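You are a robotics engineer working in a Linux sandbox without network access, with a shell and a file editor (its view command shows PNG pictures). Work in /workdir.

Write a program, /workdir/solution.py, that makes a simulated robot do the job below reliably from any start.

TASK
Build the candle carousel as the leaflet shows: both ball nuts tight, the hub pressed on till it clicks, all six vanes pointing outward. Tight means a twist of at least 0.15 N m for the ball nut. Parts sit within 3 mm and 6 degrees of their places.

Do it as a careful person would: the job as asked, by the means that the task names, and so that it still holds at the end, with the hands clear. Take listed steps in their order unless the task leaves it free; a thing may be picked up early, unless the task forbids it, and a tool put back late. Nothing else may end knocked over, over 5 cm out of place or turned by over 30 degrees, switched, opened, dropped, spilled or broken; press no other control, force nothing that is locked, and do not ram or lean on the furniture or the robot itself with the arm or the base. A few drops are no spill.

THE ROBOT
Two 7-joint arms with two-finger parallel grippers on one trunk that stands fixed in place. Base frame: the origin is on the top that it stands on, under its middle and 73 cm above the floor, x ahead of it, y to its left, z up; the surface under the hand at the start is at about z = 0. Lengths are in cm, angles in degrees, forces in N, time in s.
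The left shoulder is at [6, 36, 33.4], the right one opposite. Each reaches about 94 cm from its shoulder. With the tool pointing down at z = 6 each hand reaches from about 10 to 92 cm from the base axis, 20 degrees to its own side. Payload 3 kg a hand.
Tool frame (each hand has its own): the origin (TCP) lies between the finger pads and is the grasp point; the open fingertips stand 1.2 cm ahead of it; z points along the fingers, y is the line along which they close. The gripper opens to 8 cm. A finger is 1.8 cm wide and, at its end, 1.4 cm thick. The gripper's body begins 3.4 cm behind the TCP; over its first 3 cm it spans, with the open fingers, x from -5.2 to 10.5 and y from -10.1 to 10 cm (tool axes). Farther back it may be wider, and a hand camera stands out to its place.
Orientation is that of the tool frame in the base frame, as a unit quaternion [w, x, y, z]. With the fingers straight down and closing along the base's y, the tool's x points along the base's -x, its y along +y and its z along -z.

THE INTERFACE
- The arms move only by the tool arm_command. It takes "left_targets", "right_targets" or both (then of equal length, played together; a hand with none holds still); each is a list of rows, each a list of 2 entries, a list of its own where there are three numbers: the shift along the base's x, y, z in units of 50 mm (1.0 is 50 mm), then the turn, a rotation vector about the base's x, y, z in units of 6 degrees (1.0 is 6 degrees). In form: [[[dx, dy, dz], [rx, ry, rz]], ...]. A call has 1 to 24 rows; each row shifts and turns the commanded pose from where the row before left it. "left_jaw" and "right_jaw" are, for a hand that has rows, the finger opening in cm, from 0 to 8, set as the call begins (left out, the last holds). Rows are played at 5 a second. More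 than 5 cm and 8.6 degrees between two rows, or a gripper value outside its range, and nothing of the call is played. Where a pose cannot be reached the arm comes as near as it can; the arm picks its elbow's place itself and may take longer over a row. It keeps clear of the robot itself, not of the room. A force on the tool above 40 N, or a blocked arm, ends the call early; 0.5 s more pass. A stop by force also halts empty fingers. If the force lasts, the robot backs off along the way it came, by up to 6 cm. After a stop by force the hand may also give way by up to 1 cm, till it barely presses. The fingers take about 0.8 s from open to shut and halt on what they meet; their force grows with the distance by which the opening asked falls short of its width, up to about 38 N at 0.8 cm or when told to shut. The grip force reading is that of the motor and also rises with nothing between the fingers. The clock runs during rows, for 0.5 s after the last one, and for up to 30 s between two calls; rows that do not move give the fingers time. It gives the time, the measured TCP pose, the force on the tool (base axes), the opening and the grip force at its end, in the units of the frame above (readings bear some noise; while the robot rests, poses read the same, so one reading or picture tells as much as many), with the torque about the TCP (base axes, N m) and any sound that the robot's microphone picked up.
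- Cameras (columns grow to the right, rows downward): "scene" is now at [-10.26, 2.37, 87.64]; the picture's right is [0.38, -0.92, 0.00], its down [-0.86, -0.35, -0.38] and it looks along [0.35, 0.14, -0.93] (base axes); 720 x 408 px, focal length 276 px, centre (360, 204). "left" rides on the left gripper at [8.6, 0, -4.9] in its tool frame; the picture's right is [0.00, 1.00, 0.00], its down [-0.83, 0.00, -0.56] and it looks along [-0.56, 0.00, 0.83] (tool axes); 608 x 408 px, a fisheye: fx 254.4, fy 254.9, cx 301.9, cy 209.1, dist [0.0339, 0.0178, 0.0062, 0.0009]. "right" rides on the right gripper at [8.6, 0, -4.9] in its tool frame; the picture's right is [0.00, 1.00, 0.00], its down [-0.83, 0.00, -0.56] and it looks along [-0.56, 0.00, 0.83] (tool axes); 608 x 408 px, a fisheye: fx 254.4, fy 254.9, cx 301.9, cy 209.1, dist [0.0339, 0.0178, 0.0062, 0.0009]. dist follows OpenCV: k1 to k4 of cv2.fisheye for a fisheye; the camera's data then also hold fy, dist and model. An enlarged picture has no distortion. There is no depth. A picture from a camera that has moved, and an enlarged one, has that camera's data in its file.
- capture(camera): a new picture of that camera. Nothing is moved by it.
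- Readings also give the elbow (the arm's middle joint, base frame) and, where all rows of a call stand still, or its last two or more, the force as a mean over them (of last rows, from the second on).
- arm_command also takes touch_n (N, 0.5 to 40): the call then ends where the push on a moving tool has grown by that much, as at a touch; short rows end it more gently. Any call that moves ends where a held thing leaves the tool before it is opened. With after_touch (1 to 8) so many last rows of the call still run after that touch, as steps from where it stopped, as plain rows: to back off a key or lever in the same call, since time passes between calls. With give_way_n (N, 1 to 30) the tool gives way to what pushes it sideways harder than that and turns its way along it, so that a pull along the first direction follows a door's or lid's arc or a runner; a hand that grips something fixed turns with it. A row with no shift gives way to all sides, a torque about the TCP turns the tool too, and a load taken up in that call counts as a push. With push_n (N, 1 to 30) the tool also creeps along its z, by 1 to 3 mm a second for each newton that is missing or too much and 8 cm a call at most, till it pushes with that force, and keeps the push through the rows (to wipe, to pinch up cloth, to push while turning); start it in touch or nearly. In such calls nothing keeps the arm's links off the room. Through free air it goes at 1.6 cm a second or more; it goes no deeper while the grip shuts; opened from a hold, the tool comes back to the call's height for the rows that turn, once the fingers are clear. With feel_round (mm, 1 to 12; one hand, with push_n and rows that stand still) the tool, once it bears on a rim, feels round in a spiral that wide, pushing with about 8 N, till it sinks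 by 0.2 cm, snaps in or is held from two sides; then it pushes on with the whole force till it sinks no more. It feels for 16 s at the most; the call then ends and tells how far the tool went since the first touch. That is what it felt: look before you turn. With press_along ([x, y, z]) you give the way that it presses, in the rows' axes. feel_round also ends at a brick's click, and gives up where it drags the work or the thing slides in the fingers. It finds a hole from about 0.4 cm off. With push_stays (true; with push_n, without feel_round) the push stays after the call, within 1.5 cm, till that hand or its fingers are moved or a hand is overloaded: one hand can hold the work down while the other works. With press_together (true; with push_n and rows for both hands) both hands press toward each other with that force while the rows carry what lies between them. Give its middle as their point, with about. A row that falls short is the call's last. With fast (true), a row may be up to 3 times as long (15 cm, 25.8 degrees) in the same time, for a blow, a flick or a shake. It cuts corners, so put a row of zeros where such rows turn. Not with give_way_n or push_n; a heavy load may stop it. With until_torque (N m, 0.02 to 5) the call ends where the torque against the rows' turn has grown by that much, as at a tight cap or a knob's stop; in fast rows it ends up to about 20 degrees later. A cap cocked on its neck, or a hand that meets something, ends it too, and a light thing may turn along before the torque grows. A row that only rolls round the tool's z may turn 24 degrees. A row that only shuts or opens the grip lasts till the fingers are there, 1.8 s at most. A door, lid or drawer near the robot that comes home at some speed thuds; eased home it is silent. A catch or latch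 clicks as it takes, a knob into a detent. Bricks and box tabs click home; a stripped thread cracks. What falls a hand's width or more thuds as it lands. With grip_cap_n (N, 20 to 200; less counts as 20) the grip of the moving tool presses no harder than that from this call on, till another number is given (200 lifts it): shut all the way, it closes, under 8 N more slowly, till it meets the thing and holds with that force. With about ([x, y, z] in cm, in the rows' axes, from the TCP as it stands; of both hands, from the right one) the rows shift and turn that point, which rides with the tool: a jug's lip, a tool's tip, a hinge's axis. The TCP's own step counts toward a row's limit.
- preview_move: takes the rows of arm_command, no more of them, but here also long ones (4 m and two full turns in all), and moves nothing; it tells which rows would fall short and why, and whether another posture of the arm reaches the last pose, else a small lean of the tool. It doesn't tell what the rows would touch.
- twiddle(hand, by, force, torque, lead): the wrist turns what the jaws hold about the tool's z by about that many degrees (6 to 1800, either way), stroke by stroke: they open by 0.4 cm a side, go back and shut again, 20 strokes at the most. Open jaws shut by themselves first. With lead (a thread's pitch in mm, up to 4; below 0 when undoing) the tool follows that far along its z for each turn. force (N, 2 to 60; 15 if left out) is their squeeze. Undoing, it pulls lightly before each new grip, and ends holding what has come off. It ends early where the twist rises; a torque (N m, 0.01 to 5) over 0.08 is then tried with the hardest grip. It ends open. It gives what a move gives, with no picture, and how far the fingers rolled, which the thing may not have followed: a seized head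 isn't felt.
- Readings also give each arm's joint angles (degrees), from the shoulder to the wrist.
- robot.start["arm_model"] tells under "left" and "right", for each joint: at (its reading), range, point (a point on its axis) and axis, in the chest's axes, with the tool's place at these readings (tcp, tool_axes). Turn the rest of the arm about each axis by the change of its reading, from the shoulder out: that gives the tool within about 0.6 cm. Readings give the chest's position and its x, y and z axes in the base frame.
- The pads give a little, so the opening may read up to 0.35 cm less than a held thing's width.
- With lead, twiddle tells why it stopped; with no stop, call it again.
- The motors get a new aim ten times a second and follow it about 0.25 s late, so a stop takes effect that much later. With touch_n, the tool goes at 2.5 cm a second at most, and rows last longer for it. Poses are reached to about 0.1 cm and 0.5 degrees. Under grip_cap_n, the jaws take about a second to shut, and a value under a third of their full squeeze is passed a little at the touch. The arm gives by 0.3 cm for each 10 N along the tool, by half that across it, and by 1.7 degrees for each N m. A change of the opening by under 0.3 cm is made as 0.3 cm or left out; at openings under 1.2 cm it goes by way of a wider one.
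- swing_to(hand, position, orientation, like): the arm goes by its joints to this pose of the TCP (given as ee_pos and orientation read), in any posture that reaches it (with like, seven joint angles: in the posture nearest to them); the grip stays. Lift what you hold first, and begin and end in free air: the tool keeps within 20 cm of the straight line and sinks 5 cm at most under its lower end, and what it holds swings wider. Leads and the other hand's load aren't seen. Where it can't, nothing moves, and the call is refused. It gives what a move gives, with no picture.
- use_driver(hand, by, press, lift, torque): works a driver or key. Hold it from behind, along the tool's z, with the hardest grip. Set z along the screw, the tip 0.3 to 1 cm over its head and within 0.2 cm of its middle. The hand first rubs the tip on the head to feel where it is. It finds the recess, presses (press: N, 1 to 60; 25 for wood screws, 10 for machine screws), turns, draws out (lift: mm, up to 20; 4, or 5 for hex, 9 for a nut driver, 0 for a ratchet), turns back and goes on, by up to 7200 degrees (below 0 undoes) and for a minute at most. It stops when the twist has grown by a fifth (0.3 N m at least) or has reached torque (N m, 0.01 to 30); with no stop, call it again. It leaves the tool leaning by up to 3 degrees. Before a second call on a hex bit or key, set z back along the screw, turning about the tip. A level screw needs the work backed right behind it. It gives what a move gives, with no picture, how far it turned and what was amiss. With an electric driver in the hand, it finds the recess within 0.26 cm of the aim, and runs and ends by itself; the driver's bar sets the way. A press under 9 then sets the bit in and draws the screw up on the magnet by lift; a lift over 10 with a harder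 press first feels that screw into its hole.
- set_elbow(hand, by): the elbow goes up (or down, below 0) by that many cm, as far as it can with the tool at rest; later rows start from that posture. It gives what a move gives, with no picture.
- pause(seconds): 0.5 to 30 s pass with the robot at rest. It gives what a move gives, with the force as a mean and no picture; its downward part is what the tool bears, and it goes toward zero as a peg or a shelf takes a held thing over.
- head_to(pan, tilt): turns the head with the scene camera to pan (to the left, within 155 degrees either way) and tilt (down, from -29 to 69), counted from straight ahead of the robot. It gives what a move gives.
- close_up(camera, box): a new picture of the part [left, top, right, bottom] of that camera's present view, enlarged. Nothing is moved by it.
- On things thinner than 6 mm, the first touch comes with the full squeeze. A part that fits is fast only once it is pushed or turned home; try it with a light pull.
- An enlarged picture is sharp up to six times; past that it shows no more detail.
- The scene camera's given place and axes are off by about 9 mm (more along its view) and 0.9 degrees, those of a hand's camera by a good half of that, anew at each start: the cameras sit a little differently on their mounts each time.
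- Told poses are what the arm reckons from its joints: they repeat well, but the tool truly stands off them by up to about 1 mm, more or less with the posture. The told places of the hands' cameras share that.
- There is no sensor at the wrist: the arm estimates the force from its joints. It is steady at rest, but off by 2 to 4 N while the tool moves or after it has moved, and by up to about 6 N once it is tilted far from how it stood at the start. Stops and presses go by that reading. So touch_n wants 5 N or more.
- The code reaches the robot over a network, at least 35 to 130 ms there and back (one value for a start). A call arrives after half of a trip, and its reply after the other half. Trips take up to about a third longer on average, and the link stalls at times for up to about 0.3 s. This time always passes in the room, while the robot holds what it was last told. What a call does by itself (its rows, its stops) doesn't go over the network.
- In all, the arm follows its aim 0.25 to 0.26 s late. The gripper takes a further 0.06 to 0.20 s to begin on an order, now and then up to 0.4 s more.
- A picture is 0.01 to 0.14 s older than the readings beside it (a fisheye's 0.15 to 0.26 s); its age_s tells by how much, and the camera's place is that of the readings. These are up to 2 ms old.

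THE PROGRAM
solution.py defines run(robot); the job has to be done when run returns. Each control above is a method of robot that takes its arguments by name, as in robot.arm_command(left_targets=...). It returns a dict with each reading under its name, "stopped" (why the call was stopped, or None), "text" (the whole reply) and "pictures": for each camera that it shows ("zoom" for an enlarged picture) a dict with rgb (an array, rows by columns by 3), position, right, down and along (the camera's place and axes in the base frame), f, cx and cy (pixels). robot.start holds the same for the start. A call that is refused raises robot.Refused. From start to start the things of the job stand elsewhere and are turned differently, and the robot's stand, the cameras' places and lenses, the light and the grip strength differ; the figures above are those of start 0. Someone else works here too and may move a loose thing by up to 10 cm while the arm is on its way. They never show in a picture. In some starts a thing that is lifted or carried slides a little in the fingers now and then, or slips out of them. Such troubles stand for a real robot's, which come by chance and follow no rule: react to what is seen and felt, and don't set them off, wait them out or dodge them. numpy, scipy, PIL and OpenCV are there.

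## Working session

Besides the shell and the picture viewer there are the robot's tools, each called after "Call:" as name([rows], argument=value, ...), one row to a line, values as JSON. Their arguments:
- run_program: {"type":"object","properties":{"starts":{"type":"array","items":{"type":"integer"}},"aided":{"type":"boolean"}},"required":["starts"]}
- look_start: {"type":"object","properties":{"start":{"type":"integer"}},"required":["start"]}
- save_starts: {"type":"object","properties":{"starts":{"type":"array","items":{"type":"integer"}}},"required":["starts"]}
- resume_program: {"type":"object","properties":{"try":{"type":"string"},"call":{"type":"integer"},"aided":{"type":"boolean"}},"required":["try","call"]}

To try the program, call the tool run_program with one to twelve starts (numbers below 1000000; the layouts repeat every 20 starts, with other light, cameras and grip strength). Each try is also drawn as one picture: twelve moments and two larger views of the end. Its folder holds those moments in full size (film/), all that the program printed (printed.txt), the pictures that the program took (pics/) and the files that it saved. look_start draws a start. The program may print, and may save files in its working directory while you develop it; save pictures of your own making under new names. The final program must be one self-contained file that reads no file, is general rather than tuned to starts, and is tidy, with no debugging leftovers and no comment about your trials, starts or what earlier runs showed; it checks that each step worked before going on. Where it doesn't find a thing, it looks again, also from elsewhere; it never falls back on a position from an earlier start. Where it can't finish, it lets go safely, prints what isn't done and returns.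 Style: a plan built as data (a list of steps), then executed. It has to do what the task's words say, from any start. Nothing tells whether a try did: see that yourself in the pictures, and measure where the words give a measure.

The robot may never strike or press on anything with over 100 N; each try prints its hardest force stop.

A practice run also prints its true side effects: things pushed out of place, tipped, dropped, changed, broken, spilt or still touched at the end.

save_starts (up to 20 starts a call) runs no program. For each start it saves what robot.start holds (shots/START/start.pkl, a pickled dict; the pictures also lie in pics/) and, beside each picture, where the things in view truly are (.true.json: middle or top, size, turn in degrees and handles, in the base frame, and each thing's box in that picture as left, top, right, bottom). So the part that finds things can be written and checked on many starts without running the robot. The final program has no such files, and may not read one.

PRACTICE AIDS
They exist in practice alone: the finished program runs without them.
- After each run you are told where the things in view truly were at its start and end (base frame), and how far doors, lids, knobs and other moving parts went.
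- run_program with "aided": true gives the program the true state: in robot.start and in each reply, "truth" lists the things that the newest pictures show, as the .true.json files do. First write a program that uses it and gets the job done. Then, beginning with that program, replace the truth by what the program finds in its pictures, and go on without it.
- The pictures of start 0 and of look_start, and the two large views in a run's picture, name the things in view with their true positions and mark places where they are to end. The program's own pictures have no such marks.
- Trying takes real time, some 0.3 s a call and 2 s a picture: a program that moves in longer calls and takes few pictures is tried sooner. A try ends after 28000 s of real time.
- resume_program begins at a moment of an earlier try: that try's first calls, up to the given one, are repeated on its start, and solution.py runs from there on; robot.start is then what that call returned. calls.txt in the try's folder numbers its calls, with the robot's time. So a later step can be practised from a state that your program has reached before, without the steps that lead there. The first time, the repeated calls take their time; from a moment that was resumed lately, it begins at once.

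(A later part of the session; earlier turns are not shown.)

View /tmp/a.png

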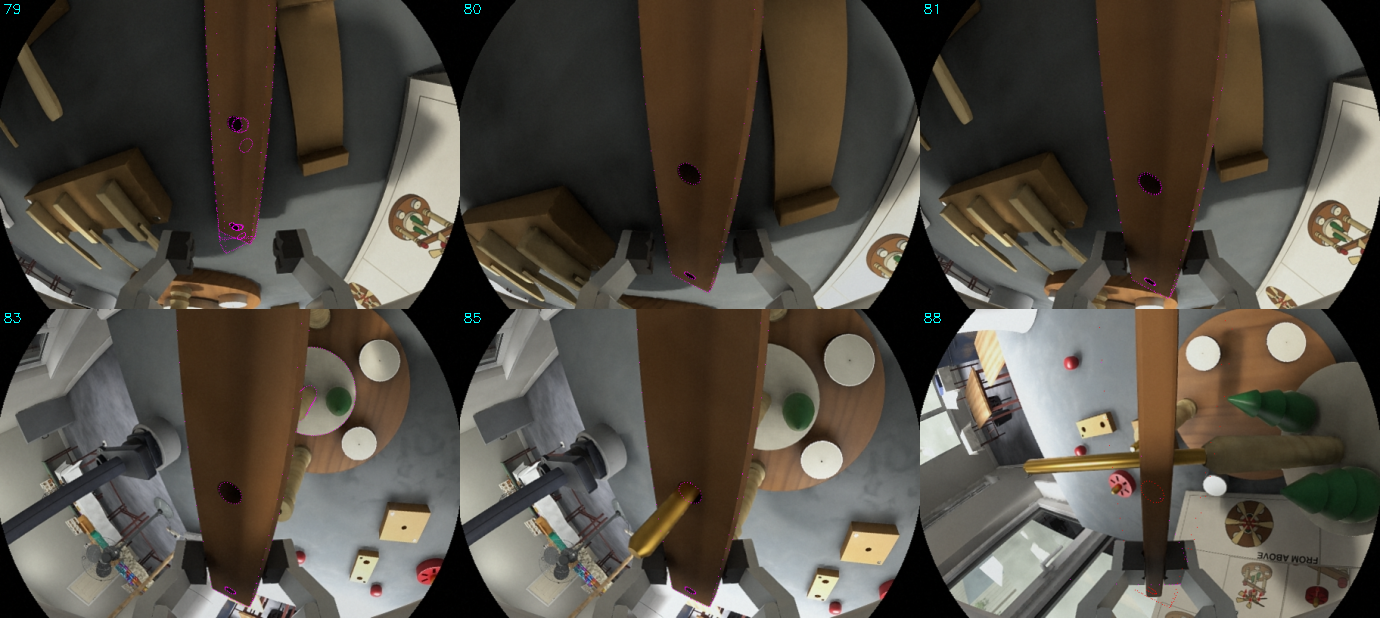

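```bash
cd /workdir; wc -l src/*; cat src/00_head.py src/10_kit.py
```

```text
  103 src/00_head.py
  284 src/10_kit.py
  222 src/20_vision.py
  139 src/25_find.py
   27 src/27_cal.py
   56 src/30_kin.py
  333 src/40_arm.py
  192 src/50_cell.py
  225 src/60_work.py
  293 src/65_build.py
   54 src/70_plan.py
 1928 total
"""Builds the candle carousel of the leaflet with two arms and their hand cameras.

Lengths are in cm, angles in degrees, forces in N. Poses are 4 x 4 matrices in the base frame.
The kit is described once as solids; these give the edges that are fitted to the pictures and
the points that the hands keep clear of. PLAN, at the end, lists the leaflet's steps.
"""
import itertools
from dataclasses import dataclass, field

import cv2
import numpy as np
from scipy.sparse.csgraph import dijkstra
from scipy.spatial import cKDTree
from scipy.spatial.transform import Rotation


class Failed(Exception):
    """A step, or one attempt at it, did not work."""


class Slid(Failed):
    """The held part no longer sits in the fingers as planned."""


# ---------------------------------------------------------------------------- geometry

X, Y, Z = np.eye(3)


def unit(v):
    return v / (np.linalg.norm(v, axis=-1, keepdims=True) + 1e-12)


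def norm(v):
    return np.linalg.norm(v, axis=-1)


def turn(vector):
    return Rotation.from_rotvec(np.asarray(vector, float), degrees=True).as_matrix()


def turn_vector(matrix):
    return Rotation.from_matrix(matrix).as_rotvec(degrees=True)


def pose(position=(0, 0, 0), axes=None):
    result = np.eye(4)
    result[:3, 3] = position
    if axes is not None:
        result[:3, :3] = axes
    return result


def upright(position, yaw=0.0):
    return pose(position, turn(Z * yaw))


def shifted(frame, shift):
    return pose(frame[:3, 3] + shift, frame[:3, :3])


def raised(frames, height):
    return frames + pose(Z * height) - np.eye(4)


def inverse(frame):
    return pose(-frame[:3, :3].T @ frame[:3, 3], frame[:3, :3].T)


def place(frame, points):
    """Points given in a frame, in the axes that the frame is given in."""
    return np.asarray(points, float) @ frame[:3, :3].T + frame[:3, 3]


def yaw_of(frame):
    return np.degrees(np.arctan2(frame[1, 0], frame[0, 0]))


def angle_between(a, b):
    return np.degrees(np.arccos(np.clip(np.sum(unit(a) * unit(b), -1), -1, 1)))


def lean_of(frame):
    return angle_between(frame[:3, 2], Z)


def wrap(angle, period=360.0):
    return (angle + period / 2) % period - period / 2


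def heading(yaw):
    return np.stack([np.cos(np.radians(yaw)), np.sin(np.radians(yaw)), np.zeros_like(yaw, float)], -1)


def tool_axes(yaw, tilt=0.0):
    """Fingers down, the camera looking toward yaw; a positive tilt swings the fingers that way too."""
    return turn(Z * yaw) @ turn(-Y * tilt) @ np.diag([-1.0, 1.0, -1.0])


def between(a, b, share):
    swing = turn(turn_vector(b[:3, :3] @ a[:3, :3].T) * share)
    return pose(a[:3, 3] + (b[:3, 3] - a[:3, 3]) * share, swing @ a[:3, :3])


# ---------------------------------------------------------------------------- solids

def spaced(a, b, spacing):
    """Points along the line from a to b."""
    a, b = np.asarray(a, float), np.asarray(b, float)
    count = max(1, int(np.ceil(norm(b - a) / spacing)))
    return a + (np.arange(count)[:, None] + 0.5) / count * (b - a)


def edge_rows(points, tangents, one_face, other_face, sharp):
    """Edge points, one to a row, each with its direction, its two faces' normals and its sharpness."""
    columns = np.broadcast_arrays(points, tangents, one_face, other_face)
    flag = np.full(columns[0].shape[:-1] + (1,), float(sharp))
    return np.concatenate([*columns, flag], -1).reshape(-1, 13)


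def around(radius, spacing):
    count = int(np.clip(2 * np.pi * radius / spacing, 16, 160))
    return heading(np.arange(count) * 360.0 / count)


class Turned:
    """A solid turned about an upright axis; the profile lists (radius, height) from the bottom up."""

    def __init__(self, profile, at=(0, 0)):
        self.profile = np.array([(0, profile[0][1]), *profile, (0, profile[-1][1])], float)
        self.frame = pose((*at, 0))
        radius = self.profile[:, 0].max()
        self.bounds = np.array([(-radius, -radius, profile[0][1]), (radius, radius, profile[-1][1])])

    def holds(self, points):
        radii, heights = self.profile[1:-1].T
        radius = np.interp(points[..., 2], heights + 1e-6 * np.arange(len(heights)), radii, left=0, right=0)
        return norm(points[..., :2]) < radius

    def surface(self, spacing):
        rings = np.vstack([self.profile] + [spaced(a, b, spacing) for a, b in zip(self.profile, self.profile[1:])
                                            if norm(b - a) > spacing])
        counts = np.maximum(1, np.ceil(2 * np.pi * rings[:, 0] / spacing).astype(int) + 2 * (rings[:, 0] > 0))
        return np.vstack([heading(np.arange(n) * 360.0 / n) * r + z * Z for (r, z), n in zip(rings, counts)])

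    def edges(self, spacing):
        along = unit(np.diff(self.profile, axis=0))
        rows = []

        def normal(k, outward):
            return outward * along[k, 1] - Z * along[k, 0]

        for k, (radius, height) in enumerate(self.profile[1:-1]):
            out = around(radius, spacing)
            if along[k, 0] * along[k + 1, 1] > along[k, 1] * along[k + 1, 0]:
                rows.append(edge_rows(out * radius + Z * height, np.cross(Z, out), normal(k, out),
                                      normal(k + 1, out), along[k] @ along[k + 1] < 0.3))
        yaws = np.arange(0, 360, 6.0)
        for k in np.flatnonzero(along[:, 1] > 0.1):
            line = spaced(self.profile[k], self.profile[k + 1], spacing)[:, None]
            out = heading(yaws)
            rows.append(edge_rows(out * line[..., :1] + Z * line[..., 1:], out * along[k, 0] + Z * along[k, 1],
                                  normal(k, heading(yaws - 3)), normal(k, heading(yaws + 3)), False))
        return np.vstack(rows)


class Prism:
    """A convex outline, given anticlockwise, drawn out between two heights of its own frame."""

    def __init__(self, outline, low, high, frame=np.eye(4)):
        self.corners = np.array([(x, y, 0) for x, y in outline], float)
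        self.sides = np.roll(self.corners, -1, 0) - self.corners
        self.normals = unit(np.cross(self.sides, Z))
        self.low, self.high, self.frame = low, high, frame
        self.bounds = np.array([self.corners.min(0) + Z * low, self.corners.max(0) + Z * high])

    def holds(self, points):
        within = (points @ self.normals.T < np.sum(self.corners * self.normals, 1)).all(-1)
        return within & (points[..., 2] > self.low) & (points[..., 2] < self.high)

    def surface(self, spacing):
        rim = np.vstack([self.corners] + [spaced(a, a + s, spacing) for a, s in zip(self.corners, self.sides)])
        steps = [np.linspace(a, b, int((b - a) / spacing) + 2) for a, b in self.bounds.T]
        grid = np.array(list(itertools.product(steps[0], steps[1], [(self.low + self.high) / 2])))
        face = grid[self.holds(grid)] * (X + Y)
        return np.vstack([rim + Z * z for z in steps[2]] + [face + Z * self.high])

    def edges(self, spacing):
        rows = []
        for corner, side, normal, before in zip(self.corners, self.sides, self.normals, np.roll(self.normals, 1, 0)):
            line = spaced(corner, corner + side, max(spacing, norm(side) / 24))
            rows.append(edge_rows(line + Z * self.high, unit(side), normal, Z, True))
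            rows.append(edge_rows(line + Z * self.low, unit(side), normal, -Z, True))
            rows.append(edge_rows(spaced(corner + Z * self.low, corner + Z * self.high, spacing), Z,
                                  before, normal, before @ normal < 0.3))
        return np.vstack(rows)


def block(xs, ys, zs, frame=np.eye(4)):
    return Prism([(xs[0], ys[0]), (xs[1], ys[0]), (xs[1], ys[1]), (xs[0], ys[1])], *zs, frame)


def bore(x, y, z, radius):
    """The mouth of a round hole in a top face."""
    return Turned([(radius, z - 1), (radius, z)], (x, y))


def placed_edges(frame, rows):
    rows = np.column_stack([(rows[:, :12].reshape(-1, 3) @ frame[:3, :3].T).reshape(-1, 12), rows[:, 12]])
    rows[:, :3] += frame[:3, 3]
    return rows


class Shape:
    """Some solids with holes in their top faces, or just a hole."""

    def __init__(self, solids, holes=(), grain=0.15, spacing=0.5):
        self.solids, self.holes = solids, holes
        self.cloud = np.vstack([place(s.frame, s.surface(spacing)) for s in solids or holes])
        rows = [placed_edges(s.frame, s.edges(grain)) for s in solids]
        for hole in holes:
            mouth = placed_edges(hole.frame, hole.edges(grain * 0.6))
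            mouth = mouth[mouth[:, 11] > 0.99]
            mouth[:, 6:9] = Z
            rows.append(mouth)
        self.edges = np.vstack(rows)
        self.bounds = self.cloud.min(0) - 0.2, self.cloud.max(0) + 0.2

    def holds(self, points):
        held = ((points > self.bounds[0]) & (points < self.bounds[1])).all(-1)
        if held.any():
            held[held] = np.any([s.holds(place(inverse(s.frame), points[held])) for s in self.solids], 0)
        return held


class Assembly:
    """Several things as one shape, in the frame of the first."""

    def __init__(self, things):
        self.parts = [(thing.kind.shape, inverse(things[0].frame) @ thing.frame) for thing in things]
        self.edges = np.vstack([placed_edges(frame, shape.edges) for shape, frame in self.parts])

    def holds(self, points):
        return np.any([shape.holds(place(inverse(frame), points)) for shape, frame in self.parts], 0)


def boxes_of(solids, frame=np.eye(4)):
    """Each solid's bounding box as (its middle's pose, half its size)."""
    return [(frame @ s.frame @ pose(s.bounds.mean(0)), np.diff(s.bounds, axis=0)[0] / 2) for s in solids]


def hand_shape(gap):
    """The gripper in its tool frame, as (fingers, all behind them)."""
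    fingers = []
    for side in (1, -1):
        def across(a, b):
            return sorted((side * (gap / 2 + a), side * (gap / 2 + b)))
        fingers += [Prism([(-0.6, -0.9), (0.9, -0.9), (1.2, -0.55), (1.2, 0.55), (0.9, 0.9), (-0.6, 0.9)],
                          *across(0, 1.4), pose(axes=np.column_stack([Z, X, Y]))),
                    block((-1, 1), across(0.9, 2.1), (-1.9, -0.6)),
                    block((-1.05, 1.05), across(1.1, 2.7), (-3.3, -1.9))]
    return fingers, HAND_BODY


HAND_BODY = [
    block((-2.1, 2.1), (-10.2, 10.2), (-7, -3.35)),
    block((-2.7, 2.7), (-10.2, 10.2), (-12, -7)),
    block((-5.2, -2), (-1.6, 1.6), (-8.5, -4.4)),
    block((-1.2, 1.2), (-1.3, 1.3), (-2.9, 0.0), pose((8.1, 0, -5.2), turn(Y * -34))),
    block((0, 6.5), (-0.6, 0.6), (-0.6, 0.6), pose((2.3, 0, -9.4), turn(Y * -22))),
    block((-4.2, 4.2), (-4.2, 4.2), (-17, -10.4)),
    block((-2.7, 2.7), (-9, 9), (-15, -12)),
]
HAND_CLOUD = np.vstack([place(solid.frame, solid.surface(1.5)) for solid in HAND_BODY + hand_shape(4.0)[0]])


# ---------------------------------------------------------------------------- the kit

@dataclass(eq=False)
class Kind:
    """A sort of part. Its frame has z up when built in, with the origin at its lowest point."""
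    name: str
    count: int
    colour: str
    shape: Shape
    repeat: float
    stances: list
    top: float = field(init=False)

    def __post_init__(self):
        self.top = self.shape.cloud[:, 2].max()


@dataclass(eq=False)
class Stance:
    """A way of resting: the part's pose over the table, the heights at which to look for it,
    the ways it may face, how far its height and lean may differ, and how it may lean on its side."""
    frame: np.ndarray
    faces: tuple
    yaws: tuple = (0,)
    lift: float = 0.1
    lean: tuple = (0.2, 0.2)
    rolls: tuple = (0,)


@dataclass(eq=False)
class Thing:
    """One part, where it was last seen. Once built in, it rides on its carrier."""
    kind: Kind
    frame: np.ndarray
    carrier: "Thing" = None

    @property
    def position(self):
        return self.frame[:3, 3]

    def cloud(self):
        return place(self.frame, self.kind.shape.cloud)

    def rolled_to(self, roll):
        """Its pose when turned about its middle till its y axis rises by that angle."""
        middle = pose(np.mean(self.kind.shape.bounds, 0))
        roll -= np.degrees(np.arcsin(self.frame[2, 1]))
        return self.frame @ middle @ pose(axes=turn(X * roll)) @ inverse(middle)

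    def footing(self):
        """The pose that the fingers square up to: not on its side, and no lower than it can stand."""
        level = self.rolled_to(0)
        lowest = max(self.cloud()[:, 2].min(), self.kind.stances[0].frame[2, 3] - 0.05)
        return raised(level, lowest - place(level, self.kind.shape.cloud)[:, 2].min())


def standing(height, *faces, **more):
    return Stance(pose(Z * height), faces, **more)


FOOT_TOP, ROD_OFFSET, ROD_TOP = 2.0, 7.8, 14.7
CUPS = [(x, y) for x in (-4.35, 4.35) for y in (-6.21, 6.21)]
DISC_TOP, SPINDLE_TOP, TREE_OFFSET, TREE_PEG = 3.15, 17.9, 2.87, 1.0
HUB_TOP, SLOT_OFFSET, VANE_TAB = 1.75, 1.8, 1.48
ROD = [(0.3, FOOT_TOP), (0.3, ROD_TOP - 0.18), (0.2, ROD_TOP)]
BLADE = [(2.61, -0.78), (8.03, -1.73), (8.5, -1.55), (8.77, -1.06), (8.77, 1.06), (8.5, 1.55), (8.03, 1.73), (2.61, 0.78)]
TAB = [(-0.5, 0), (0.5, 0), (0.595, 0.1), (0.595, VANE_TAB), (-0.595, VANE_TAB), (-0.595, 0.1)]

FOOT = Kind("foot", 1, "brown", Shape(
    [Turned([(10.3, 0), (10.3, FOOT_TOP)]), Turned(ROD, (-ROD_OFFSET, 0)), Turned(ROD, (ROD_OFFSET, 0))],
    [bore(0, 0, FOOT_TOP, 0.31)] + [bore(x, y, FOOT_TOP, 1.96) for x, y in CUPS], grain=0.35, spacing=0.6),
    180, [standing(0, FOOT_TOP)])
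TEALIGHT = Kind("tealight", 4, "white", Shape([Turned([(1.895, 0), (1.895, 1.8)])]), 0, [standing(0, 1.8)])
TURNTABLE = Kind("turntable", 1, "white", Shape(
    [Turned([(4.52, DISC_TOP - 1.2), (4.52, DISC_TOP)]),
     Turned([(0.75, DISC_TOP), (0.75, 10.4), (0.42, 10.9), (0.3, 10.9), (0.3, SPINDLE_TOP - 0.2), (0.17, SPINDLE_TOP)]),
     Turned([(0.15, 0), (0.28, 0.2), (0.28, DISC_TOP - 1.2)])],
    [bore(x, 0, DISC_TOP, 0.52) for x in (-TREE_OFFSET, TREE_OFFSET)], grain=0.25),
    180, [standing(0.35, 0.35 + DISC_TOP)])
TREE = Kind("tree", 2, "green", Shape(
    [Turned([(0.48, 0), (0.48, TREE_PEG), (1.25, TREE_PEG), (1.25, 2.1), (0.88, 3.0), (1.1, 3.0), (0.58, 4.5),
             (0.8, 4.5), (0.1, 6.15)])]),
    0, [standing(0.4, 3.4)])
PILLAR = Kind("pillar", 2, "pale", Shape(
    [Turned([(1.29, 0), (1.29, 0.8), (1.0, 1.2), (1.2, 1.8), (1.0, 2.4), (1.1, 3.5), (1.1, 7.0), (1.0, 8.1),
             (1.2, 8.7), (1.0, 9.3), (1.29, 9.7), (1.29, 10.5)])], [bore(0, 0, 10.5, 0.39)]),
    0, [standing(0, 1, 4, 7, 10.4)])
BEAM = Kind("beam", 1, "brown", Shape(
    [block((-9.27, 9.27), (-1.37, 1.37), (0, 1))], [bore(x, 0, 1, 0.37) for x in (-ROD_OFFSET, 0, ROD_OFFSET)]),
    180, [standing(0, 1.5, yaws=range(0, 180, 6), lift=0.8, lean=(4, 4), rolls=(0, -14, 14, -28, 28))])
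NUT = Kind("ball nut", 2, "red", Shape(
    [Turned([(1.03, 0), (1.03, 0.29), (1.14, 0.31), (1.24, 0.4), (1.24, 1.45), (1.03, 1.86), (0.4, 2.2)])], grain=0.12),
    0, [standing(0, 1.6)])
HUB = Kind("hub", 1, "red", Shape(
    [Turned([(2.85, 0), (2.85, HUB_TOP)]), Turned([(0.65, HUB_TOP), (0.75, 3.49), (0.3, 4.15)])],
    [block((SLOT_OFFSET - 0.61, SLOT_OFFSET + 0.61), (-0.26, 0.26), (HUB_TOP - 1, HUB_TOP), upright((0, 0, 0), yaw))
     for yaw in range(0, 360, 60)]),
    60, [standing(0, HUB_TOP)])
VANE = Kind("vane", 6, "pale", Shape(
    [block((-0.63, 3.96), (-0.385, 0.385), (VANE_TAB, VANE_TAB + 1.24)),
     Prism(BLADE, -0.105, 0.105, pose(Z * (VANE_TAB + 0.625), turn(X * 28.8))),
     Prism(TAB, -0.25, 0.25, pose(axes=turn(X * 90)))], spacing=0.35),
    360, [standing(0.47, 2.8, yaws=range(0, 360, 6), lean=(0.5, 1.5))])

RACK_SLOT = Kind("rack slot", 0, "tan", Shape([], [block((-0.63, 0.63), (-0.28, 0.28), (VANE_TAB - 1, VANE_TAB))], 0.1),
                 360, [standing(0.47, VANE_TAB)])

LEAFLET = Kind("leaflet", 1, "paper", Shape(
    [Prism([(0, 0), (19, 0), (14.3, 26.4)], -21, 21, pose(axes=turn(X * 90)))], grain=0.8, spacing=1.0),
    360, [standing(0, 0.5, yaws=range(-30, 31, 3))])
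LEAFLET_FACE = (pose((7.15, 0, 13.2), turn(Y * 28.5)), np.array([0.2, 21, 15]))
```

```bash
cd /workdir; cat src/20_vision.py
```

```text
# ---------------------------------------------------------------------------- pictures

def camera_axes(picture):
    return Rotation.from_matrix(np.column_stack([picture["right"], picture["down"], picture["along"]])).as_matrix()


class View:
    """A picture with its camera. The camera's pose is the told one, put right by its mounting error."""

    def __init__(self, picture, told, mounting, blinds=()):
        self.told, self.camera = told, told @ mounting
        self.focal = np.array([picture["f"], picture.get("fy", picture["f"])])
        self.dist = picture.get("dist")
        self.centre = np.array([picture["cx"], picture["cy"]]) - 0.5
        self.rgb = picture["rgb"]
        self.size = np.array(self.rgb.shape[1::-1])
        self.blinds, self.load = blinds, []
        self.cache = {}

    @property
    def eye(self):
        return self.camera[:3, 3]

    def project(self, points):
        local = (points - self.eye) @ self.camera[:3, :3]
        if self.dist is None:
            return local[..., :2] / np.maximum(local[..., 2:], 1e-3) * self.focal + self.centre
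        off_axis = norm(local[..., :2]) + 1e-9
        angle = np.arctan2(off_axis, local[..., 2])
        bent = angle * np.polyval([*self.dist[::-1], 1], angle ** 2)
        return local[..., :2] * (bent / off_axis)[..., None] * self.focal + self.centre

    def shows(self, points, border=3):
        """Which points lie in the picture and are not behind the hand."""
        pixels = self.project(points)
        seen = ((pixels > border) & (pixels < self.size - 1 - border)).all(-1)
        if self.dist is not None:
            seen &= norm(pixels - self.centre) < 0.46 * self.size[0]
        for middle, half in self.blinds:
            start = place(inverse(middle), self.eye)
            way = place(inverse(middle), points) - start + 1e-9
            near, far = (-half - 0.1 - start) / way, (half + 0.1 - start) / way
            enter, leave = np.minimum(near, far).max(-1), np.maximum(near, far).min(-1)
            seen &= ~((enter < leave) & (enter < 1) & (leave > 0))
        return seen

    def pixels_per_cm(self, point):
        toward = unit(point - self.eye)
        sideways = unit(np.cross(toward, self.camera[:3, 1]))
        return norm(self.project(point + 0.1 * sideways) - self.project(point)) * 10

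    def sample(self, image, pixels):
        flat = pixels.reshape(-1, 2).astype(np.float32)
        padded = np.zeros((-(-len(flat) // 1000) * 1000, 2), np.float32)
        padded[:len(flat)] = flat
        values = cv2.remap(image, padded.reshape(-1, 1000, 2), None, cv2.INTER_LINEAR,
                           borderMode=cv2.BORDER_REPLICATE)
        return values.reshape(-1, *image.shape[2:])[:len(flat)].reshape(*pixels.shape[:-1], *image.shape[2:])

    def tones(self, blur):
        """Brightness and two colour differences, weighted so that colour edges stand out from shadows."""
        if blur not in self.cache:
            mix = np.array([[0.33, 0.34, 0.33], [1.2, -1.2, 0], [0.6, 0.6, -1.2]], np.float32)
            self.cache = {blur: cv2.GaussianBlur(self.rgb.astype(np.float32) @ mix.T, (0, 0), blur)}
        return self.cache[blur]


def outline(view, shape, frame, others=()):
    """The edges of a shape that show in the view, as points and directions in the shape's frame."""
    rows = shape.edges
    toward = place(inverse(frame), view.eye) - rows[:, :3]
    one, other = (np.sum(rows[:, k:k + 3] * toward, 1) > 0 for k in (6, 9))
    chosen = (one != other) | (one & (rows[:, 12] > 0))
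    points, tangents, toward = rows[chosen, :3], rows[chosen, 3:6], toward[chosen]
    world = place(frame, points)
    steps = np.minimum(np.r_[0.2:3:0.2, 3:28:0.5], norm(toward)[:, None])
    rays = points[:, None] + unit(toward)[:, None] * steps[..., None]
    hidden = shape.holds(rays).any(1) | (world[:, 2] < -0.5) | ~view.shows(world)
    for thing in [*others, *view.load]:
        hidden |= thing.kind.shape.holds(place(inverse(thing.frame) @ frame, rays)).any(1)
    return points[~hidden], tangents[~hidden]


def edge_normals(view, points, tangents):
    pixels = view.project(points)
    along = unit(view.project(points + 0.01 * tangents) - pixels)
    return pixels, along, along[..., ::-1] * (1, -1)


def contrast(step, level):
    """How clearly a step between two tones is an edge, from 0 to 1."""
    strength = norm(step) / (1.5 + 0.03 * level)
    return strength ** 2 / (strength ** 2 + 1.5)


def nearest_edges(view, points, tangents, reach):
    """Where the picture has an edge across each point, within reach pixels; its normal and weight."""
    pixels, along, normals = edge_normals(view, points, tangents)
    steps = np.arange(-reach - 1, reach + 1.01, 0.5)
    strip = pixels[:, None] + steps[:, None] * normals[:, None]
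    tones = np.mean([view.sample(view.tones(0.8), strip + k * along[:, None]) for k in (-1.5, 0, 1.5)], 0)
    change, steps = tones[:, 2:] - tones[:, :-2], steps[1:-1]
    slope = norm(change)
    peaks = (slope[:, 1:-1] >= slope[:, 2:]) & (slope[:, 1:-1] >= slope[:, :-2])
    merit = peaks * slope[:, 1:-1] * np.exp(-(steps[1:-1] / reach) ** 2)
    rows, best = np.arange(len(points)), merit.argmax(1) + 1
    before, at, after = (slope[rows, best + k] for k in (-1, 0, 1))
    offset = steps[best] + np.clip(0.25 * (before - after) / np.minimum(before - 2 * at + after, -1e-6), -0.5, 0.5)
    weights = contrast(change[rows, best], tones[rows, best + 1, 0]) * (merit.max(1) > 0)
    return pixels + offset[:, None] * normals, normals, weights


def edge_score(view, points, tangents, blur):
    """How well the picture's edges follow each of many sets of points, from 0 to 1."""
    pixels, along, normals = edge_normals(view, points, tangents)
    tones = view.tones(blur)
    a, b, c, d = (view.sample(tones, pixels + blur * way) for way in (normals, -normals, along, -along))
    across, lengthwise = norm(a - b) ** 2, norm(c - d) ** 2
    return (contrast((a - b) / 2, a[..., 0]) * np.maximum(across - lengthwise, 0) / (across + lengthwise + 1e-6)).mean(-1)


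@dataclass
class Freedom:
    """How a pose may differ from the one expected: shifts and turns about a pivot, with their likely sizes."""
    pivot: np.ndarray
    spread: np.ndarray
    search: np.ndarray

    def apply(self, change, frame):
        return self.pivot @ pose(change[:3], turn(change[3:])) @ inverse(self.pivot) @ frame


def resting(frame, search, swing=0.0, lift=0.1, lean=0.2):
    """The freedom of a thing that stands about there. The lean may be given about its x and y apart."""
    return Freedom(upright(frame[:3, 3], yaw_of(frame)), np.r_[search, search, lift, lean * np.ones(2), swing],
                   np.array([search, search, lift * (lift > 0.3), 0, 0, swing]))


@dataclass
class Sighting:
    frame: np.ndarray
    match: float


def coarse_search(view, shape, frame, freedom, others):
    """The change of pose, out of a grid within the freedom's search range, that best meets the edges."""
    points, tangents = outline(view, shape, frame, others)
    if len(points) < 12:
        return np.zeros(6)
    every = -(-len(points) // 140)
    local = inverse(freedom.pivot) @ frame
    points, tangents = place(local, points[::every]), tangents[::every] @ local[:3, :3].T
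    scale = view.pixels_per_cm(place(freedom.pivot, points.mean(0)))
    lever = np.r_[1, 1, 1, [np.radians(norm(np.cross(axis, points)).mean()) for axis in (X, Y, Z)]]
    spans = freedom.search * lever * scale
    step = 1.5
    while np.prod(2 * np.ceil(spans / step) + 1) > 2500:
        step *= 1.15
    centres = [np.zeros(6)]
    while True:
        ticks = [np.arange(-n, n + 1) * step / scale / arm for n, arm in zip(np.ceil(spans / step), lever)]
        changes = np.vstack([centre + np.array(list(itertools.product(*ticks))) for centre in centres])
        axes = freedom.pivot[:3, :3] @ turn(changes[:, 3:])
        moved = points @ axes.transpose(0, 2, 1) + place(freedom.pivot, changes[:, :3])[:, None]
        scores = edge_score(view, moved, tangents @ axes.transpose(0, 2, 1), round(max(1.0, 0.6 * step) * 2) / 2)
        scores -= 0.02 * np.sum((changes / np.maximum(freedom.search, 1e-6)) ** 2, 1)
        if step <= 1.5:
            return changes[scores.argmax()]
        centres = changes[np.argsort(-scores)[:6]]
        spans, step = np.minimum(spans, step / 2), step / 2


def fit(views, shape, frame, freedom, others=()):
    """The pose near the expected one in which the shape's edges meet those of the pictures."""
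    values = np.r_[coarse_search(views[0], shape, frame, freedom, others), 0.0]
    match = 0.0
    for reach in (5, 4, 3, 2.5, 2):
        now, found = freedom.apply(values[:6], frame), []
        for view in views:
            points, tangents = outline(view, shape, now, others)
            if len(points) >= 12:
                found.append((view, points, *nearest_edges(view, place(now, points), tangents @ now[:3, :3].T, reach)))
        if not found:
            return Sighting(frame, 0.0)
        middle = found[0][1].mean(0)

        def misses(trial):
            """The last value lets the thing look a little larger or smaller than it is known to be."""
            moved = freedom.apply(trial[:6], frame)
            return np.concatenate([
                np.sum((view.project(place(moved, points + (points - middle) * trial[6] / 100)) - pixels) * normals, 1)
                for view, points, pixels, normals, _ in found])

        weights = np.concatenate([item[-1] for item in found])
        values = settle(misses, values, weights, np.r_[freedom.spread, SIZE_DOUBT], reach / 4)
        match = np.mean(weights * (abs(misses(values)) < 1.2))
    return Sighting(freedom.apply(values[:6], frame), match)


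SIZE_DOUBT = 0.3


def plainest(sightings):
    """The first of the sightings that is about as good as the best."""
    sightings = list(sightings)
    return next(one for one in sightings if one.match > max(other.match for other in sightings) - 0.06)


def settle(misses, values, weights, spread, tolerance):
    """Robust least squares for values that are expected near zero; those with no spread stay zero."""
    values, free = values.copy(), np.flatnonzero(spread)
    miss = misses(values)
    slopes = np.column_stack([(misses(values + 1e-3 * np.eye(len(values))[k]) - miss) / 1e-3 for k in free])
    step = np.zeros(len(free))
    for _ in range(6):
        trust = weights / (1 + ((miss + slopes @ step) / tolerance) ** 2) * 25 / len(miss) / 0.4 ** 2
        stiffness = slopes.T @ (slopes * trust[:, None]) + np.diag(spread[free] ** -2.0)
        step = -np.linalg.solve(stiffness, slopes.T @ (trust * miss) + values[free] / spread[free] ** 2)
    values[free] += step
    return values
```

```bash
cd /workdir; cat src/25_find.py src/27_cal.py src/30_kin.py
```

```text
# ---------------------------------------------------------------------------- finding things

GRAIN = 0.25
TABLE = np.stack(np.meshgrid(np.arange(0, 80, GRAIN), np.arange(-58, 64, GRAIN), [0.0], indexing="ij"), -1)[:, :, 0]

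# Each colour, relative to the table's grey: its hue, the hue's tolerance, its least and its most strength.
COLOURS = {"brown": (47, 9, 0.36, 2), "pale": (66, 14, 0.2, 0.4), "tan": (59, 7, 0.42, 2), "red": (0, 25, 0.22, 9),
           "green": (130, 35, 0.25, 9), "paper": (50, 40, 0.05, 9)}


def rise(value, low, high):
    return np.clip((value - low) / (high - low), 0, 1)


def tints(view):
    """Log brightness, and the logs of red over green and green over blue."""
    logs = np.log(cv2.GaussianBlur(view.rgb.astype(np.float32), (0, 0), 0.7) + 8)
    return logs @ np.array([[1 / 3, 1 / 3, 1 / 3], [1, -1, 0], [0, 1, -1]], np.float32).T


def table_grey(view):
    spots = TABLE[50:200:4, 70:400:4].reshape(-1, 3)
    pixels = view.project(spots[view.shows(spots)])
    return np.median(view.sample(tints(view), pixels)[view.sample(view.rgb, pixels).max(1) < 235], 0)[1:]


def likeness(view, colour):
    """How much each pixel is of that colour, from 0 to 1. White counts by how it outshines its surroundings."""
    tint = tints(view)
    a, b = np.moveaxis(tint[..., 1:] - view.grey, -1, 0).astype(np.float32)
    strength = np.hypot(a, b)
    if colour == "white":
        surroundings = cv2.medianBlur((tint[..., 0] * 40).astype(np.uint8), 101) / np.float32(40)
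        return rise(tint[..., 0] - surroundings, 0.05, 0.3) * rise(strength, 0.26, 0.16)
    hue, tolerance, least, most = COLOURS[colour]
    off_hue = abs(wrap(np.degrees(np.arctan2(b, a)) - hue))
    return (rise(strength, 0.6 * least, 1.1 * least) * rise(strength, 1.2 * most, 0.95 * most)
            * rise(off_hue, 1.6 * tolerance, 0.8 * tolerance))


def usable(view, screens):
    """The pixels of a wide view that show the table's things: not the rim, a screen or a glaring patch."""
    mask = np.zeros(view.rgb.shape[:2], np.uint8)
    cv2.circle(mask, tuple(int(v) for v in view.centre), int(0.46 * view.size[0]), 1, -1)
    for middle, half in [*view.blinds, *screens]:
        ticks = [np.linspace(-size, size, 2 + int(size / 2)) for size in half + 0.2]
        grid = view.project(place(middle, np.stack(np.meshgrid(*ticks, indexing="ij"), -1))).astype(np.int32)
        for i, j, k in np.ndindex(*np.subtract(grid.shape[:3], 1)):
            corners = grid[i:i + 2, j:j + 2, k:k + 2].reshape(-1, 2)
            if abs(corners - view.centre).max() < view.size[0]:
                cv2.fillConvexPoly(mask, cv2.convexHull(corners), 0)
    mask[[0, -1]] = 0
    return mask * rise(cv2.medianBlur(view.rgb[..., 1].copy(), 101).astype(np.float32), 250, 190)


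class Survey:
    """Wide views of the table, laid flat over each other."""

    def __init__(self, views, screens):
        self.views, self.maps = views, {}
        self.masks = [usable(view, screens) for view in views]
        for view in views:
            view.grey = table_grey(view)

    def weight(self, view, mask, spots):
        toward = view.eye - spots
        return view.sample(mask, view.project(spots)) * (toward[..., 2] / norm(toward) ** 2 * 40) ** 2

    def best_views(self, point, count=3):
        weights = [self.weight(view, mask, point[None])[0] for view, mask in zip(self.views, self.masks)]
        return [self.views[k] for k in np.argsort(weights)[::-1][:count] if weights[k] > 0.2 * max(weights)]

    def flat(self, colour, height):
        """How much the table's grid, raised to that height, shows that colour."""
        if colour not in self.maps:
            self.maps[colour] = [likeness(view, colour) for view in self.views]
        spots, total, weight = TABLE + Z * height, 0, 0.01
        for view, mask, image in zip(self.views, self.masks, self.maps[colour]):
            share = self.weight(view, mask, spots)
            total, weight = total + share * view.sample(image, view.project(spots)), weight + share
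        return (total / weight).astype(np.float32)

    def candidates(self, kind, stance, count):
        """Poses at which the table shows a patch like the part in that stance, the likeliest first."""
        flat = np.mean([self.flat(kind.colour, height) for height in stance.faces], 0)
        scores = [cv2.filter2D(flat, -1, footprint(kind.shape, upright((0, 0, 0), yaw) @ stance.frame),
                               borderType=cv2.BORDER_CONSTANT) for yaw in stance.yaws]
        best, which = np.max(scores, 0), np.argmax(scores, 0)
        peaks = np.argwhere((best == cv2.dilate(best, np.ones((11, 11)))) & (best > 0.12))
        peaks = sorted(map(tuple, peaks), key=lambda peak: -best[peak])[:count]
        return [(best[peak], upright(TABLE[peak], stance.yaws[which[peak]]) @ stance.frame) for peak in peaks]

    def find(self, kind, count, known):
        """Up to so many things of a kind, apart from the known ones."""
        rated = []
        for stance in kind.stances:
            for score, frame in self.candidates(kind, stance, count + 5):
                views = self.best_views(place(frame, kind.shape.cloud.mean(0)))
                if views and not any(overlap(Thing(kind, frame), thing) for thing in known):
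                    swing = 5 if len(stance.yaws) > 1 else kind.repeat / 2
                    sighting = fit(views, kind.shape, frame, resting(frame, 0.6, swing, stance.lift, stance.lean), known)
                    rated.append((score * sighting.match, Thing(kind, sighting.frame)))
        found = []
        for merit, thing in sorted(rated, key=lambda item: -item[0]):
            if merit > 0.15 and len(found) < count and not any(overlap(thing, other) for other in found):
                found.append(thing)
        return found

    def stands(self, apart_from):
        """Points on the tops of the low wooden racks and holders."""
        patches = cv2.morphologyEx((self.flat("tan", STAND_HEIGHT) > 0.55).astype(np.uint8), cv2.MORPH_OPEN, np.ones((3, 3)))
        points = TABLE[::2, ::2][patches[::2, ::2] > 0] + Z * STAND_HEIGHT
        for thing in apart_from:
            points = points[cKDTree(thing.cloud()[:, :2]).query(points[:, :2])[0] > 0.6]
        return points


STAND_HEIGHT = 1.4


def footprint(shape, frame):
    """A filter for the table's grid: the mean within a shape seen from above, less that in a ring round it."""
    reach = int(norm(place(frame, shape.cloud)[:, :2]).max() / GRAIN) + 6
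    inside = np.zeros((2 * reach + 1, 2 * reach + 1), np.uint8)
    for solid in shape.solids:
        cells = place(frame @ solid.frame, solid.surface(1.0))[:, 1::-1] / GRAIN + reach
        cv2.fillConvexPoly(inside, cv2.convexHull(np.round(cells).astype(np.int32)), 1)
    depth, distance = (cv2.distanceTransform(mask, cv2.DIST_L2, 3) for mask in (inside, 1 - inside))
    within, ring = (depth > 1.2) & (depth < 10), (distance > 0.5) & (distance < 3.5)
    return (within / within.sum() - ring / ring.sum()).astype(np.float32)


def overlap(one, other):
    """Whether the middle of one thing lies in the other, as seen from above."""
    def covers(a, b):
        return norm(a.cloud()[:, :2] - b.cloud()[:, :2].mean(0)).min() < 0.8
    return covers(one, other) or covers(other, one)


def mounting_error(views, foot):
    """How a hand camera sits off its told place, and the foot's pose, from views of the foot all round."""
    for search, lift, lean in ((2.0, 1.0, 0.6), (0.3, 0.3, 0.3)):
        seen = []
        for view in views:
            sighting = fit([view], FOOT.shape, foot, resting(foot, search, 2 * search, lift, lean))
            if sighting.match > 0.3:
                points = outline(view, FOOT.shape, sighting.frame)[0]
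                seen.append((view, points, view.project(place(sighting.frame, points))))
        if len(seen) < 3:
            raise Failed("the foot did not show clearly enough to check the camera")
        freedom = resting(foot, 2.0, 5.0, 0.15, 0.1)

        def misses(values):
            frame = freedom.apply(values[6:], foot)
            for view in views:
                view.camera = view.told @ pose(values[:3], turn(values[3:6]))
            return np.concatenate([(view.project(place(frame, points)) - pixels).ravel() for view, points, pixels in seen])

        values = np.zeros(12)
        for tolerance in (50, 10, 3):
            values = settle(misses, values, 1.0, np.r_[0.5, 0.5, 1, 0.6, 0.6, 0.6, freedom.spread], tolerance)
        misses(values)
        foot = freedom.apply(values[6:], foot)
    return pose(values[:3], turn(values[3:6])), foot

# ---------------------------------------------------------------------------- kinematics

class Chain:
    """The joints of one arm. All methods work on many postures at once."""

    def __init__(self, model, chest):
        self.at = np.array(model["at"], float)
        self.low, self.high = np.array(model["range"], float).T
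        self.points = place(chest, model["point"])
        self.axes = unit(np.array(model["axis"]) @ chest[:3, :3].T)
        self.tool = chest @ pose(model["tcp"], Rotation.from_matrix(np.array(model["tool_axes"]).T).as_matrix())
        self.shoulder = self.points[0]
        self.outward = np.sign(self.shoulder[1])

    def forward(self, joints):
        """The tool's poses, and a point on each joint's axis with that axis."""
        joints = np.atleast_2d(joints)
        axes, origin = np.tile(np.eye(3), (len(joints), 1, 1)), np.zeros((len(joints), 3))
        points, directions = [], []
        for point, axis, angle in zip(self.points, self.axes, (joints - self.at).T):
            points.append(axes @ point + origin)
            directions.append(axes @ axis)
            axes = axes @ turn(angle[:, None] * axis)
            origin = points[-1] - axes @ point
        tools = np.tile(np.eye(4), (len(joints), 1, 1))
        tools[:, :3, :3] = axes @ self.tool[:3, :3]
        tools[:, :3, 3] = axes @ self.tool[:3, 3] + origin
        return tools, np.stack(points, 1), np.stack(directions, 1)

    def solve(self, tools, seeds, rounds=40):
        """Postures near the seeds that reach the poses, kept off the joints' ends; and which do reach."""
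        joints = np.array(np.broadcast_to(seeds, (len(tools), 7)), float)
        for done in range(rounds + 1):
            now, points, axes = self.forward(joints)
            miss = np.concatenate([
                (tools[:, :3, 3] - now[:, :3, 3]) / 30,
                np.radians(turn_vector(tools[:, :3, :3] @ now[:, :3, :3].transpose(0, 2, 1)))], 1)
            if done == rounds:
                return joints, norm(miss) < 0.004
            rates = np.concatenate([np.cross(axes, now[:, None, :3, 3] - points) / 30, axes], 2)
            back = rates @ np.linalg.inv(rates.transpose(0, 2, 1) @ rates + 1e-4 * np.eye(6))
            ease = 0.3 * (np.clip(joints, self.low + JOINT_EASE, self.high - JOINT_EASE) - joints)
            ease = ease * (done < rounds - 4)
            ease -= np.einsum("nij,nkj,nk->ni", back, rates, ease)
            step = np.degrees(np.einsum("nij,nj->ni", back, miss)) + ease
            step *= np.minimum(1, 20 / (abs(step).max(1, keepdims=True) + 1e-9))
            joints = np.clip(joints + step, self.low + 1, self.high - 1)

    def room(self, joints):
        """How far the postures are from the joints' ends, as a share of the ease wanted."""
        return (np.minimum(joints - self.low, self.high - joints) / JOINT_EASE).min(-1)


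JOINT_EASE = np.array([15, 15, 15, 10, 15, 12, 15], float)
```

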